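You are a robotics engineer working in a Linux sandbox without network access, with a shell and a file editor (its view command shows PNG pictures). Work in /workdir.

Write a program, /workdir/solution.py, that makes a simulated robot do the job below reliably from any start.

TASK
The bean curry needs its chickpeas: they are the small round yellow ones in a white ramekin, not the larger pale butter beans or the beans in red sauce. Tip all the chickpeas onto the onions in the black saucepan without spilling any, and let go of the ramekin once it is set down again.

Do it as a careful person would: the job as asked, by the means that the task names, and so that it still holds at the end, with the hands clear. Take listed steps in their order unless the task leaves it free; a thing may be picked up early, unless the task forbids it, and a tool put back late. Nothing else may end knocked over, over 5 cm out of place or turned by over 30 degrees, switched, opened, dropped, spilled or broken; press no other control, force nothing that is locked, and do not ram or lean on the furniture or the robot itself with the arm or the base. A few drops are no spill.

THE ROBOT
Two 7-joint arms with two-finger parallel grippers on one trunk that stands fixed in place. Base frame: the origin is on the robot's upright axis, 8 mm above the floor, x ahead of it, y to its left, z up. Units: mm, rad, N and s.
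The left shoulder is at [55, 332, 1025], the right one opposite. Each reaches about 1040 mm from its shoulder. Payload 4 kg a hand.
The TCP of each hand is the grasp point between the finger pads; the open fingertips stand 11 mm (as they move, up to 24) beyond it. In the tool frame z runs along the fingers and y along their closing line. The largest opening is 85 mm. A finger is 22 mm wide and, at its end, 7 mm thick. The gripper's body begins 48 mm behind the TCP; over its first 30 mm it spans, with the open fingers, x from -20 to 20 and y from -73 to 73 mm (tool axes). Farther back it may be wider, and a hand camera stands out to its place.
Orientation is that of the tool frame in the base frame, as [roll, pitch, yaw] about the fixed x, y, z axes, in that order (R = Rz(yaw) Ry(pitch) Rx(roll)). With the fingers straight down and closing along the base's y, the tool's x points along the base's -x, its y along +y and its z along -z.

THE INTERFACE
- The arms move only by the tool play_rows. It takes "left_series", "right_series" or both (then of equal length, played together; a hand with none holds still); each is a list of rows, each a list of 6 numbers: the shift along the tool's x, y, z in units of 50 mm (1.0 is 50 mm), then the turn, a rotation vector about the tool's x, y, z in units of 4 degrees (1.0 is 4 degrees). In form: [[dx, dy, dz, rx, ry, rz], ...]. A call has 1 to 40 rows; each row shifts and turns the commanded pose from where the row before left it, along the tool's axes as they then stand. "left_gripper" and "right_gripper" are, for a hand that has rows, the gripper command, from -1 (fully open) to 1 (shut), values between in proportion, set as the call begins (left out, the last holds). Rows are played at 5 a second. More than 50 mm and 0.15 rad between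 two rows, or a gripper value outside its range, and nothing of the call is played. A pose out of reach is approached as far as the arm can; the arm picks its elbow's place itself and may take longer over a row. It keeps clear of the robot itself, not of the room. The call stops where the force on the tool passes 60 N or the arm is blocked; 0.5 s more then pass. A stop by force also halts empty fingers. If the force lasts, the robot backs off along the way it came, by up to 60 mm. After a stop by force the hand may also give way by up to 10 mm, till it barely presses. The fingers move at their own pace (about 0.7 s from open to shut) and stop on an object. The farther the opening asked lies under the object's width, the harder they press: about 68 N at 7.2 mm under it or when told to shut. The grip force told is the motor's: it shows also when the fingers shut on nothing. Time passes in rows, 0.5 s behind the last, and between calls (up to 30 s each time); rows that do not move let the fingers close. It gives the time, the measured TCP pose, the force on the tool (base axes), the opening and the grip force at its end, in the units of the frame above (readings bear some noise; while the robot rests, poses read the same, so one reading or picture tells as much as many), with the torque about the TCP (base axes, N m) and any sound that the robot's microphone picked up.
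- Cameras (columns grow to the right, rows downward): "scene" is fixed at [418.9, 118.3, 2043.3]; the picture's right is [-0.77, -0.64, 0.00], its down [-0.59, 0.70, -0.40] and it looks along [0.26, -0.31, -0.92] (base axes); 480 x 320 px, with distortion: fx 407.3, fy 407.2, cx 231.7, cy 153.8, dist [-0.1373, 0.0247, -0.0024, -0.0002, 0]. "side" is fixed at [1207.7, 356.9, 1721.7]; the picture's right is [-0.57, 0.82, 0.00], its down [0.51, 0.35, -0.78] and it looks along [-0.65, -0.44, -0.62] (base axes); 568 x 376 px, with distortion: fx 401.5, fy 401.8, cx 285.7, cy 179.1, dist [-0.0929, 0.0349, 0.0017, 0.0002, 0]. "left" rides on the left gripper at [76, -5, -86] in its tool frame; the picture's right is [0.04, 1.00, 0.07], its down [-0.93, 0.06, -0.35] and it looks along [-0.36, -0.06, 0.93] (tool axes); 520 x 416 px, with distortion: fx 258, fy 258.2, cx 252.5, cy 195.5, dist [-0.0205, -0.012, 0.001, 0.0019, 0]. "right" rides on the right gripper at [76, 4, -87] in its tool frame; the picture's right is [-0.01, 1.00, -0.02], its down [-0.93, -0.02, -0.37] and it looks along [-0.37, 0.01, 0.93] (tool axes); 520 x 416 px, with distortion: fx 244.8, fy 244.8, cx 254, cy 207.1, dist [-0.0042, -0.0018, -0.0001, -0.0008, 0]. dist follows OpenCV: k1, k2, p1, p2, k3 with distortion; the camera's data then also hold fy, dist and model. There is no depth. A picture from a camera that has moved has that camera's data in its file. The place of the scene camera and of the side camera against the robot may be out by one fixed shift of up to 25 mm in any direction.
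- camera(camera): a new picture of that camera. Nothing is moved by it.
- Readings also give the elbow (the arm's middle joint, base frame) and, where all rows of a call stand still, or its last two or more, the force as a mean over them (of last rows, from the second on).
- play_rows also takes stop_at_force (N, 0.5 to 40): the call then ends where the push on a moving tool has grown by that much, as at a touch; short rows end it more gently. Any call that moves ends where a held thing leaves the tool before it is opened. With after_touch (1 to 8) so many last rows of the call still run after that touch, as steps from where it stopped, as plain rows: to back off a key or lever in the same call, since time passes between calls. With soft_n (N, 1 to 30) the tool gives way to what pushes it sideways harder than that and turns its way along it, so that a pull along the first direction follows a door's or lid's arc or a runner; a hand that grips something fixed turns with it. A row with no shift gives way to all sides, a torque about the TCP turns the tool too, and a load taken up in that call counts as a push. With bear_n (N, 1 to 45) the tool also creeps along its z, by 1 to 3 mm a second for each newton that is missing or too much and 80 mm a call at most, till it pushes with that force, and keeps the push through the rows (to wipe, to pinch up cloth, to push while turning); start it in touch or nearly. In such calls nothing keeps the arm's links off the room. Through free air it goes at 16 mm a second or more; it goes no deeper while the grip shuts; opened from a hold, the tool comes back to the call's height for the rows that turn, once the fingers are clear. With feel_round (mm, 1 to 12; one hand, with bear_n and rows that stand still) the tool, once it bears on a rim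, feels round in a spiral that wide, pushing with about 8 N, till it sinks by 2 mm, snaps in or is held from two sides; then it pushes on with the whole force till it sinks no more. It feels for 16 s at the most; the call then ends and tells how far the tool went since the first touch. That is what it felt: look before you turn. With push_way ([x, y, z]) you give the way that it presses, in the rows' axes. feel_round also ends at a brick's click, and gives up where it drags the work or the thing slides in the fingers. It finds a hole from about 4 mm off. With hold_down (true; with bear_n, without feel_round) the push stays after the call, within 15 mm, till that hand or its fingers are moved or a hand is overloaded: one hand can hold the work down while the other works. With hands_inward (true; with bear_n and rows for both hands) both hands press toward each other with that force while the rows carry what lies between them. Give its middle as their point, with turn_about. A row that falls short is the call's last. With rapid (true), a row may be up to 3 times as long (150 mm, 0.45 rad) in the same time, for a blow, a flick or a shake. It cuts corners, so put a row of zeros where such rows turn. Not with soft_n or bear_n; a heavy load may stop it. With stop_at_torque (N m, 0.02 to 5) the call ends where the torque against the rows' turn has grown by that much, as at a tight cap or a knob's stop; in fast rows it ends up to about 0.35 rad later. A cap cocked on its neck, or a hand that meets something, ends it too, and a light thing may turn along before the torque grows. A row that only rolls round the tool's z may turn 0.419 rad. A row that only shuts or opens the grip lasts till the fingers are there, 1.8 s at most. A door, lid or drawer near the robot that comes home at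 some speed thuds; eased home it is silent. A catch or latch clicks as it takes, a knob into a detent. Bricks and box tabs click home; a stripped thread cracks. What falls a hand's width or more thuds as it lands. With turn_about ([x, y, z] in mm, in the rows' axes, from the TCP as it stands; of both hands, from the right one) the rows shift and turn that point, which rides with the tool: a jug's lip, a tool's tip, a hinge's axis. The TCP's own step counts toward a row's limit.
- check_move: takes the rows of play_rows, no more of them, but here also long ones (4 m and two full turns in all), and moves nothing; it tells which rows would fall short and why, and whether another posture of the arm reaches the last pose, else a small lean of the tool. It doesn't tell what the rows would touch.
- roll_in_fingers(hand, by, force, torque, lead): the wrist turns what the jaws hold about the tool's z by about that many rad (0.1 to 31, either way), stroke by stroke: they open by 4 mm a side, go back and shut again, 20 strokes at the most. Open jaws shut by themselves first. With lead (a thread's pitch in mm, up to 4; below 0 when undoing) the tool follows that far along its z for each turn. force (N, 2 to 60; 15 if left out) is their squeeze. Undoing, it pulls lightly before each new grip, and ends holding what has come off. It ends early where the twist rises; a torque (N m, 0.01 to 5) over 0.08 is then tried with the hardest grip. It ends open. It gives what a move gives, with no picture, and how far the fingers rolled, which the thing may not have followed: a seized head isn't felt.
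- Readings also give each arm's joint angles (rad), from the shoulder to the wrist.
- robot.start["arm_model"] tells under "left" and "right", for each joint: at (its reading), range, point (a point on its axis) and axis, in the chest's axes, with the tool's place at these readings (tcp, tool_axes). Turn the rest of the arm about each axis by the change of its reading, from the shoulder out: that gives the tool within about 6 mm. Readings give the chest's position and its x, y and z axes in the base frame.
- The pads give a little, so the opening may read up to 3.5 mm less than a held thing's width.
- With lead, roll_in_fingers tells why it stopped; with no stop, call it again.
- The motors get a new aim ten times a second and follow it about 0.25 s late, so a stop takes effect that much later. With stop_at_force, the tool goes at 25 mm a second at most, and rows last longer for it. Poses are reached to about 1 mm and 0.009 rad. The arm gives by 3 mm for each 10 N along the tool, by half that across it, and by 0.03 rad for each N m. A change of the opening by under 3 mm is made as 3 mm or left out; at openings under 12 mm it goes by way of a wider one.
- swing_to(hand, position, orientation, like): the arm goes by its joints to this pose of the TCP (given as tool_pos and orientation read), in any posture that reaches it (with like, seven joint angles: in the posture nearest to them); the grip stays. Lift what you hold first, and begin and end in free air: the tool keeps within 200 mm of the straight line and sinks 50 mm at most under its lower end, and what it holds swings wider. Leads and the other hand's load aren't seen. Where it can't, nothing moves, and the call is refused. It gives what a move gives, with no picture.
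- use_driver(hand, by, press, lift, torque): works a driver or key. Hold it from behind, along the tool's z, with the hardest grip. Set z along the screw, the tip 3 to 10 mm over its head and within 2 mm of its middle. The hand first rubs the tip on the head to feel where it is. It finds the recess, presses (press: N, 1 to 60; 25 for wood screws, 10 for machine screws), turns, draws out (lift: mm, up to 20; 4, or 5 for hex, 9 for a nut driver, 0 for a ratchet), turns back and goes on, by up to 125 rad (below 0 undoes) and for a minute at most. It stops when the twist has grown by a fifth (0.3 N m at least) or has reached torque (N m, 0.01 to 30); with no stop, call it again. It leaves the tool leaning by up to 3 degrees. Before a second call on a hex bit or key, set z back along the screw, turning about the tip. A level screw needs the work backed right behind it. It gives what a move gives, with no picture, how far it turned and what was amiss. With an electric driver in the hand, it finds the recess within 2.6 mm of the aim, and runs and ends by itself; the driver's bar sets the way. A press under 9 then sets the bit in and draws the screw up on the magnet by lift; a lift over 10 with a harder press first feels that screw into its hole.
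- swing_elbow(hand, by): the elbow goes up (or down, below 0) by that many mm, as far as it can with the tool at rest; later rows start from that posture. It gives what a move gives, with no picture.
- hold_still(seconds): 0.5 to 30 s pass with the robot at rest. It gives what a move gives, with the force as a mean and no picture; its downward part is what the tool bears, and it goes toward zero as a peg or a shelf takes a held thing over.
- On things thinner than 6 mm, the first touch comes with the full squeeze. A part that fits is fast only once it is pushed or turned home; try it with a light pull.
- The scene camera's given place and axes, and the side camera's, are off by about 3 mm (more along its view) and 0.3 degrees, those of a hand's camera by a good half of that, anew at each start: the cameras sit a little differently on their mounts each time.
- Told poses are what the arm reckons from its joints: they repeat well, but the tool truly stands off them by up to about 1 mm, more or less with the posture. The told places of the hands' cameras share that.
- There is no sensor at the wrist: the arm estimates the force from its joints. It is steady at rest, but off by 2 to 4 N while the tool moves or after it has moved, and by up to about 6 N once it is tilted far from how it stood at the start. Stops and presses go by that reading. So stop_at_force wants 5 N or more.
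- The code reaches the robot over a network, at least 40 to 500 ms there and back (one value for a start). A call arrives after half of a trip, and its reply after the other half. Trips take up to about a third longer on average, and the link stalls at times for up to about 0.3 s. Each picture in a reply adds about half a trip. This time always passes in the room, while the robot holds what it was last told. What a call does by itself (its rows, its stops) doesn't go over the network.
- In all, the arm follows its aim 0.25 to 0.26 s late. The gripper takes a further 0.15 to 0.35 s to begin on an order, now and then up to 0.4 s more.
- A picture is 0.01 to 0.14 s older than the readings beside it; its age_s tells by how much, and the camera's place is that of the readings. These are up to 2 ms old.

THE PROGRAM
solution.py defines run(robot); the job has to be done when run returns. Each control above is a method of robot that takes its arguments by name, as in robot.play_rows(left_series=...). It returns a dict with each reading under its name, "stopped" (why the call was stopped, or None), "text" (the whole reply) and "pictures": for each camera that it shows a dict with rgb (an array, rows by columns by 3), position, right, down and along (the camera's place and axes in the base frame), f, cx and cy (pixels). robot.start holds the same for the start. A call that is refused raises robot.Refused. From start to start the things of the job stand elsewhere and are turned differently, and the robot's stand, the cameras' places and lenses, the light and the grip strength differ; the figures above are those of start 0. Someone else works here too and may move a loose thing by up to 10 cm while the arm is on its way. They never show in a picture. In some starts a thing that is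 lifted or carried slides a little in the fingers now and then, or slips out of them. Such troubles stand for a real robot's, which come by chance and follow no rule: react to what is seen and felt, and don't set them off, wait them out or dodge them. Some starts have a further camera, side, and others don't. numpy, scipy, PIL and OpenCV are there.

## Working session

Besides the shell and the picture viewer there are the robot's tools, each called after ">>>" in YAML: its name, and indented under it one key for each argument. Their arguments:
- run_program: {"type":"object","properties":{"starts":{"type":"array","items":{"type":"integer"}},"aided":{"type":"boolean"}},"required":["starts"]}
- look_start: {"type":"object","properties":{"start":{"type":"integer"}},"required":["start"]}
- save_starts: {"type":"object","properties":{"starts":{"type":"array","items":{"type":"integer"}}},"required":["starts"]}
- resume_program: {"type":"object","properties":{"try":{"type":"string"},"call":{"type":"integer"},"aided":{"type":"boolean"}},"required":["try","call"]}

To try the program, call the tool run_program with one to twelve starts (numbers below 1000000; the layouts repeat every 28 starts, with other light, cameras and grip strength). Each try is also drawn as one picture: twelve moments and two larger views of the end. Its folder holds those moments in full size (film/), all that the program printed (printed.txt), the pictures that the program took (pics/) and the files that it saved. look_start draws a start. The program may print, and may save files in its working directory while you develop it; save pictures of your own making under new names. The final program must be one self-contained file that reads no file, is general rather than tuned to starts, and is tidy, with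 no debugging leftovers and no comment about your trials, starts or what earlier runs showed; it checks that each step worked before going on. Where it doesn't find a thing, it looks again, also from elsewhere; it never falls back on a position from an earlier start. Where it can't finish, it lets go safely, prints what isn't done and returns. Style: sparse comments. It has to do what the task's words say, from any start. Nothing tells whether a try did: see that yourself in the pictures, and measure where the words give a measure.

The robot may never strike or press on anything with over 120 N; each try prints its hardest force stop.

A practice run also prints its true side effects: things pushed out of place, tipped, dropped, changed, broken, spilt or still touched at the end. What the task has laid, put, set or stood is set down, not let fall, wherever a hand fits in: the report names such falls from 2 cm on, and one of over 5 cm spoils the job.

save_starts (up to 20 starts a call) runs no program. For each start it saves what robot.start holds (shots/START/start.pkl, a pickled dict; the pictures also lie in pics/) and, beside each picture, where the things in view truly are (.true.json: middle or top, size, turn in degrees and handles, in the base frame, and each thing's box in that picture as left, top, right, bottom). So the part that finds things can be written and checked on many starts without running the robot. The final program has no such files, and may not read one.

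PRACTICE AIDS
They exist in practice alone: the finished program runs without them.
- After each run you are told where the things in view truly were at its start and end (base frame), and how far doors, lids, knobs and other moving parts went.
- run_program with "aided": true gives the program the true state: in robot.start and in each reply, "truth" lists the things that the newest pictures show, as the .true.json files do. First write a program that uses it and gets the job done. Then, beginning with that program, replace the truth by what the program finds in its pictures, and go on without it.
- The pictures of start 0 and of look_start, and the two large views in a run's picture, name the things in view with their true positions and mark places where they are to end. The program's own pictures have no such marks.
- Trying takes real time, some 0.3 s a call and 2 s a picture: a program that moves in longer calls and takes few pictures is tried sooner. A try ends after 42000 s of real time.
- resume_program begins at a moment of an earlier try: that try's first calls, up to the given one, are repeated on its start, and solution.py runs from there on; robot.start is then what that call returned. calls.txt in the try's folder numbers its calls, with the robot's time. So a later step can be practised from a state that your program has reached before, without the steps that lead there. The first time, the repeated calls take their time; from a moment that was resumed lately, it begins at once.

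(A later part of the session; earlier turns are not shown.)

View /workdir/tmp/ends.png

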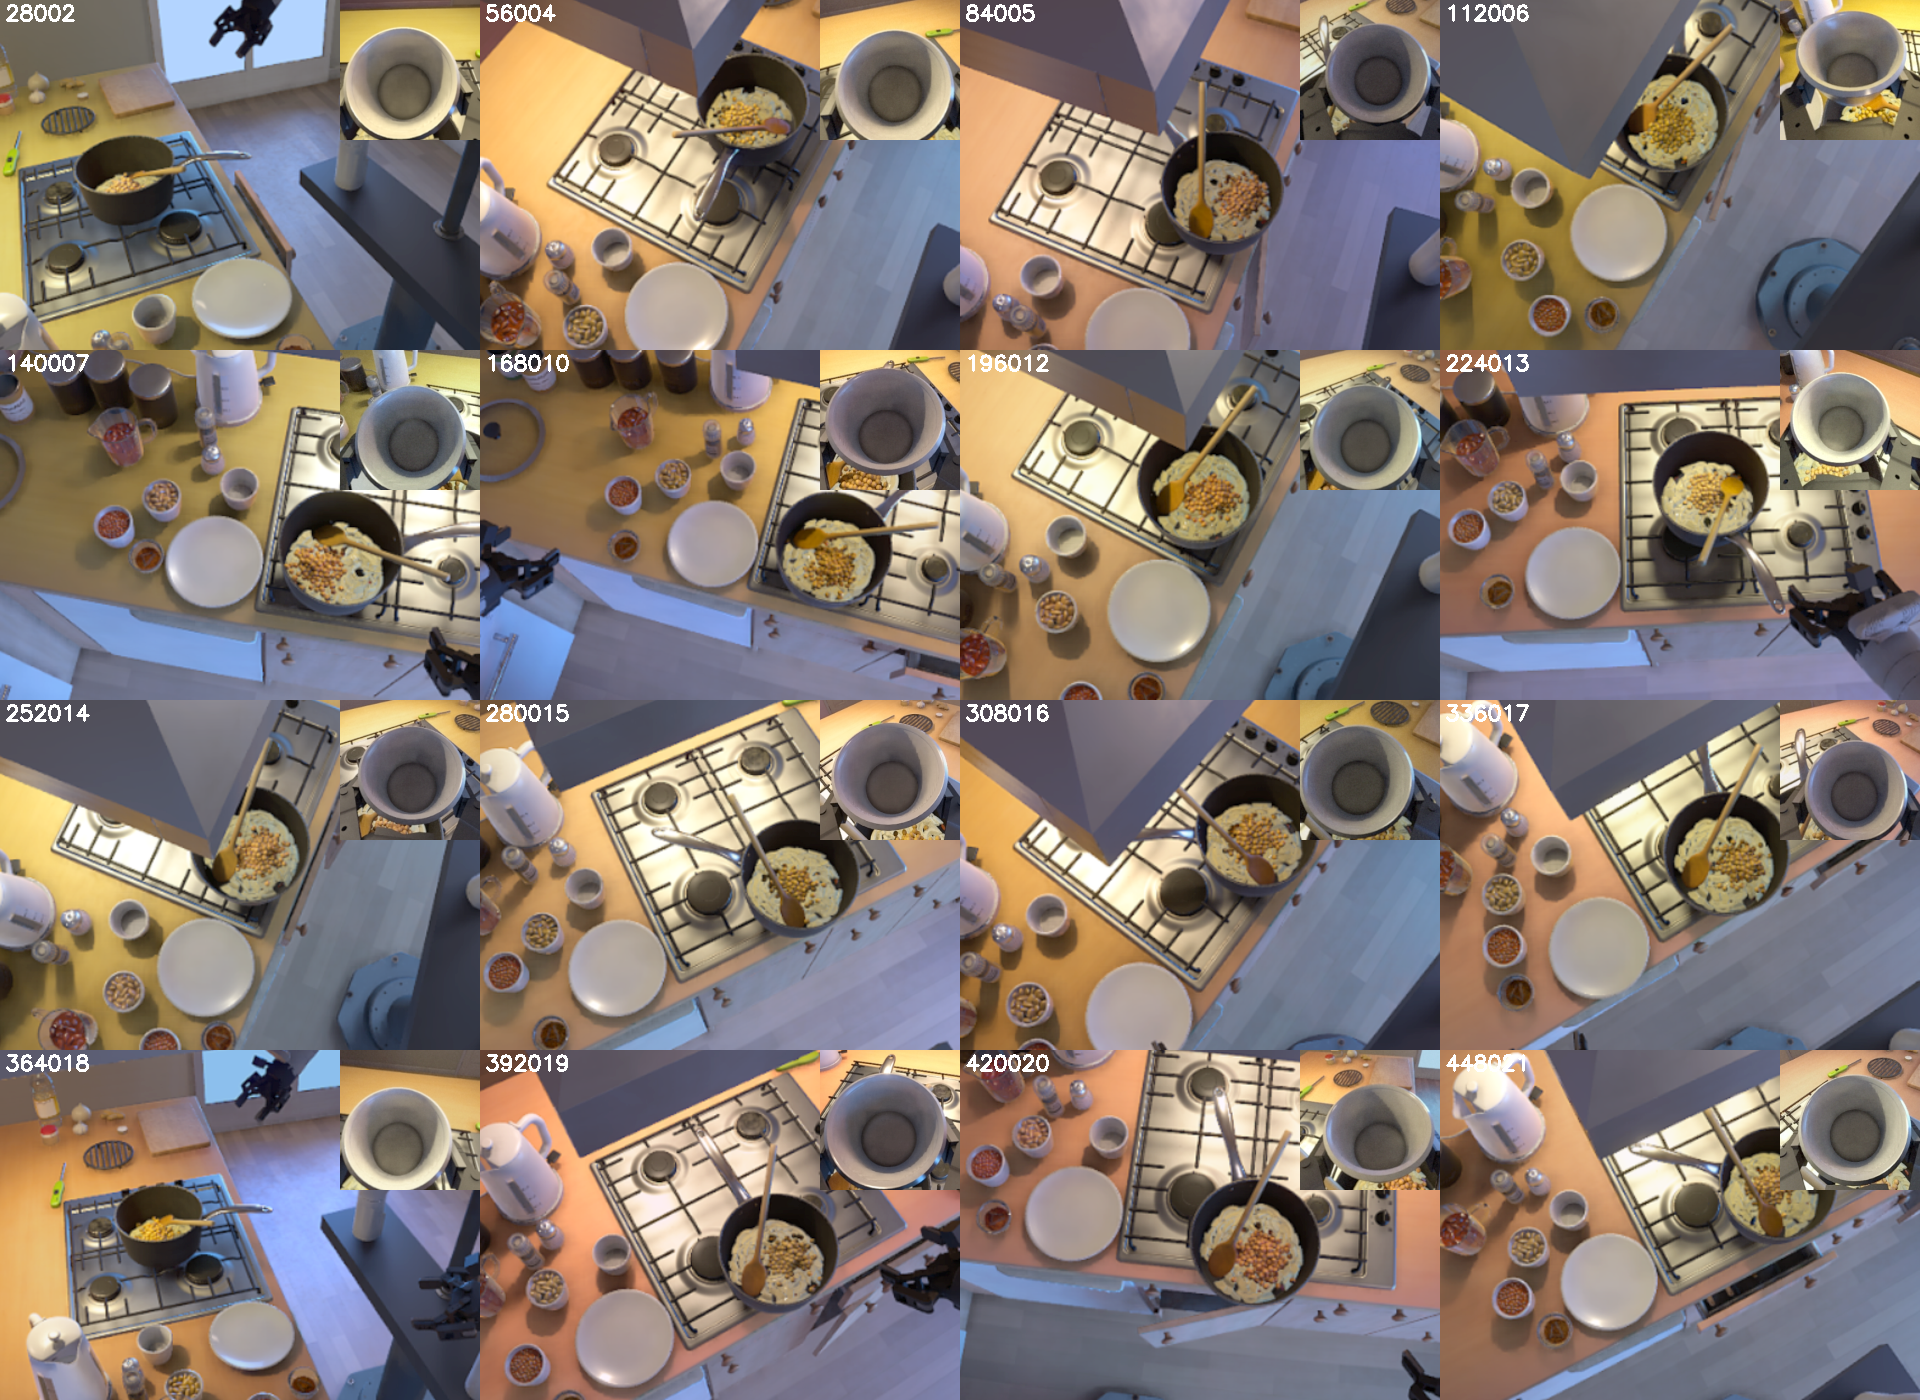

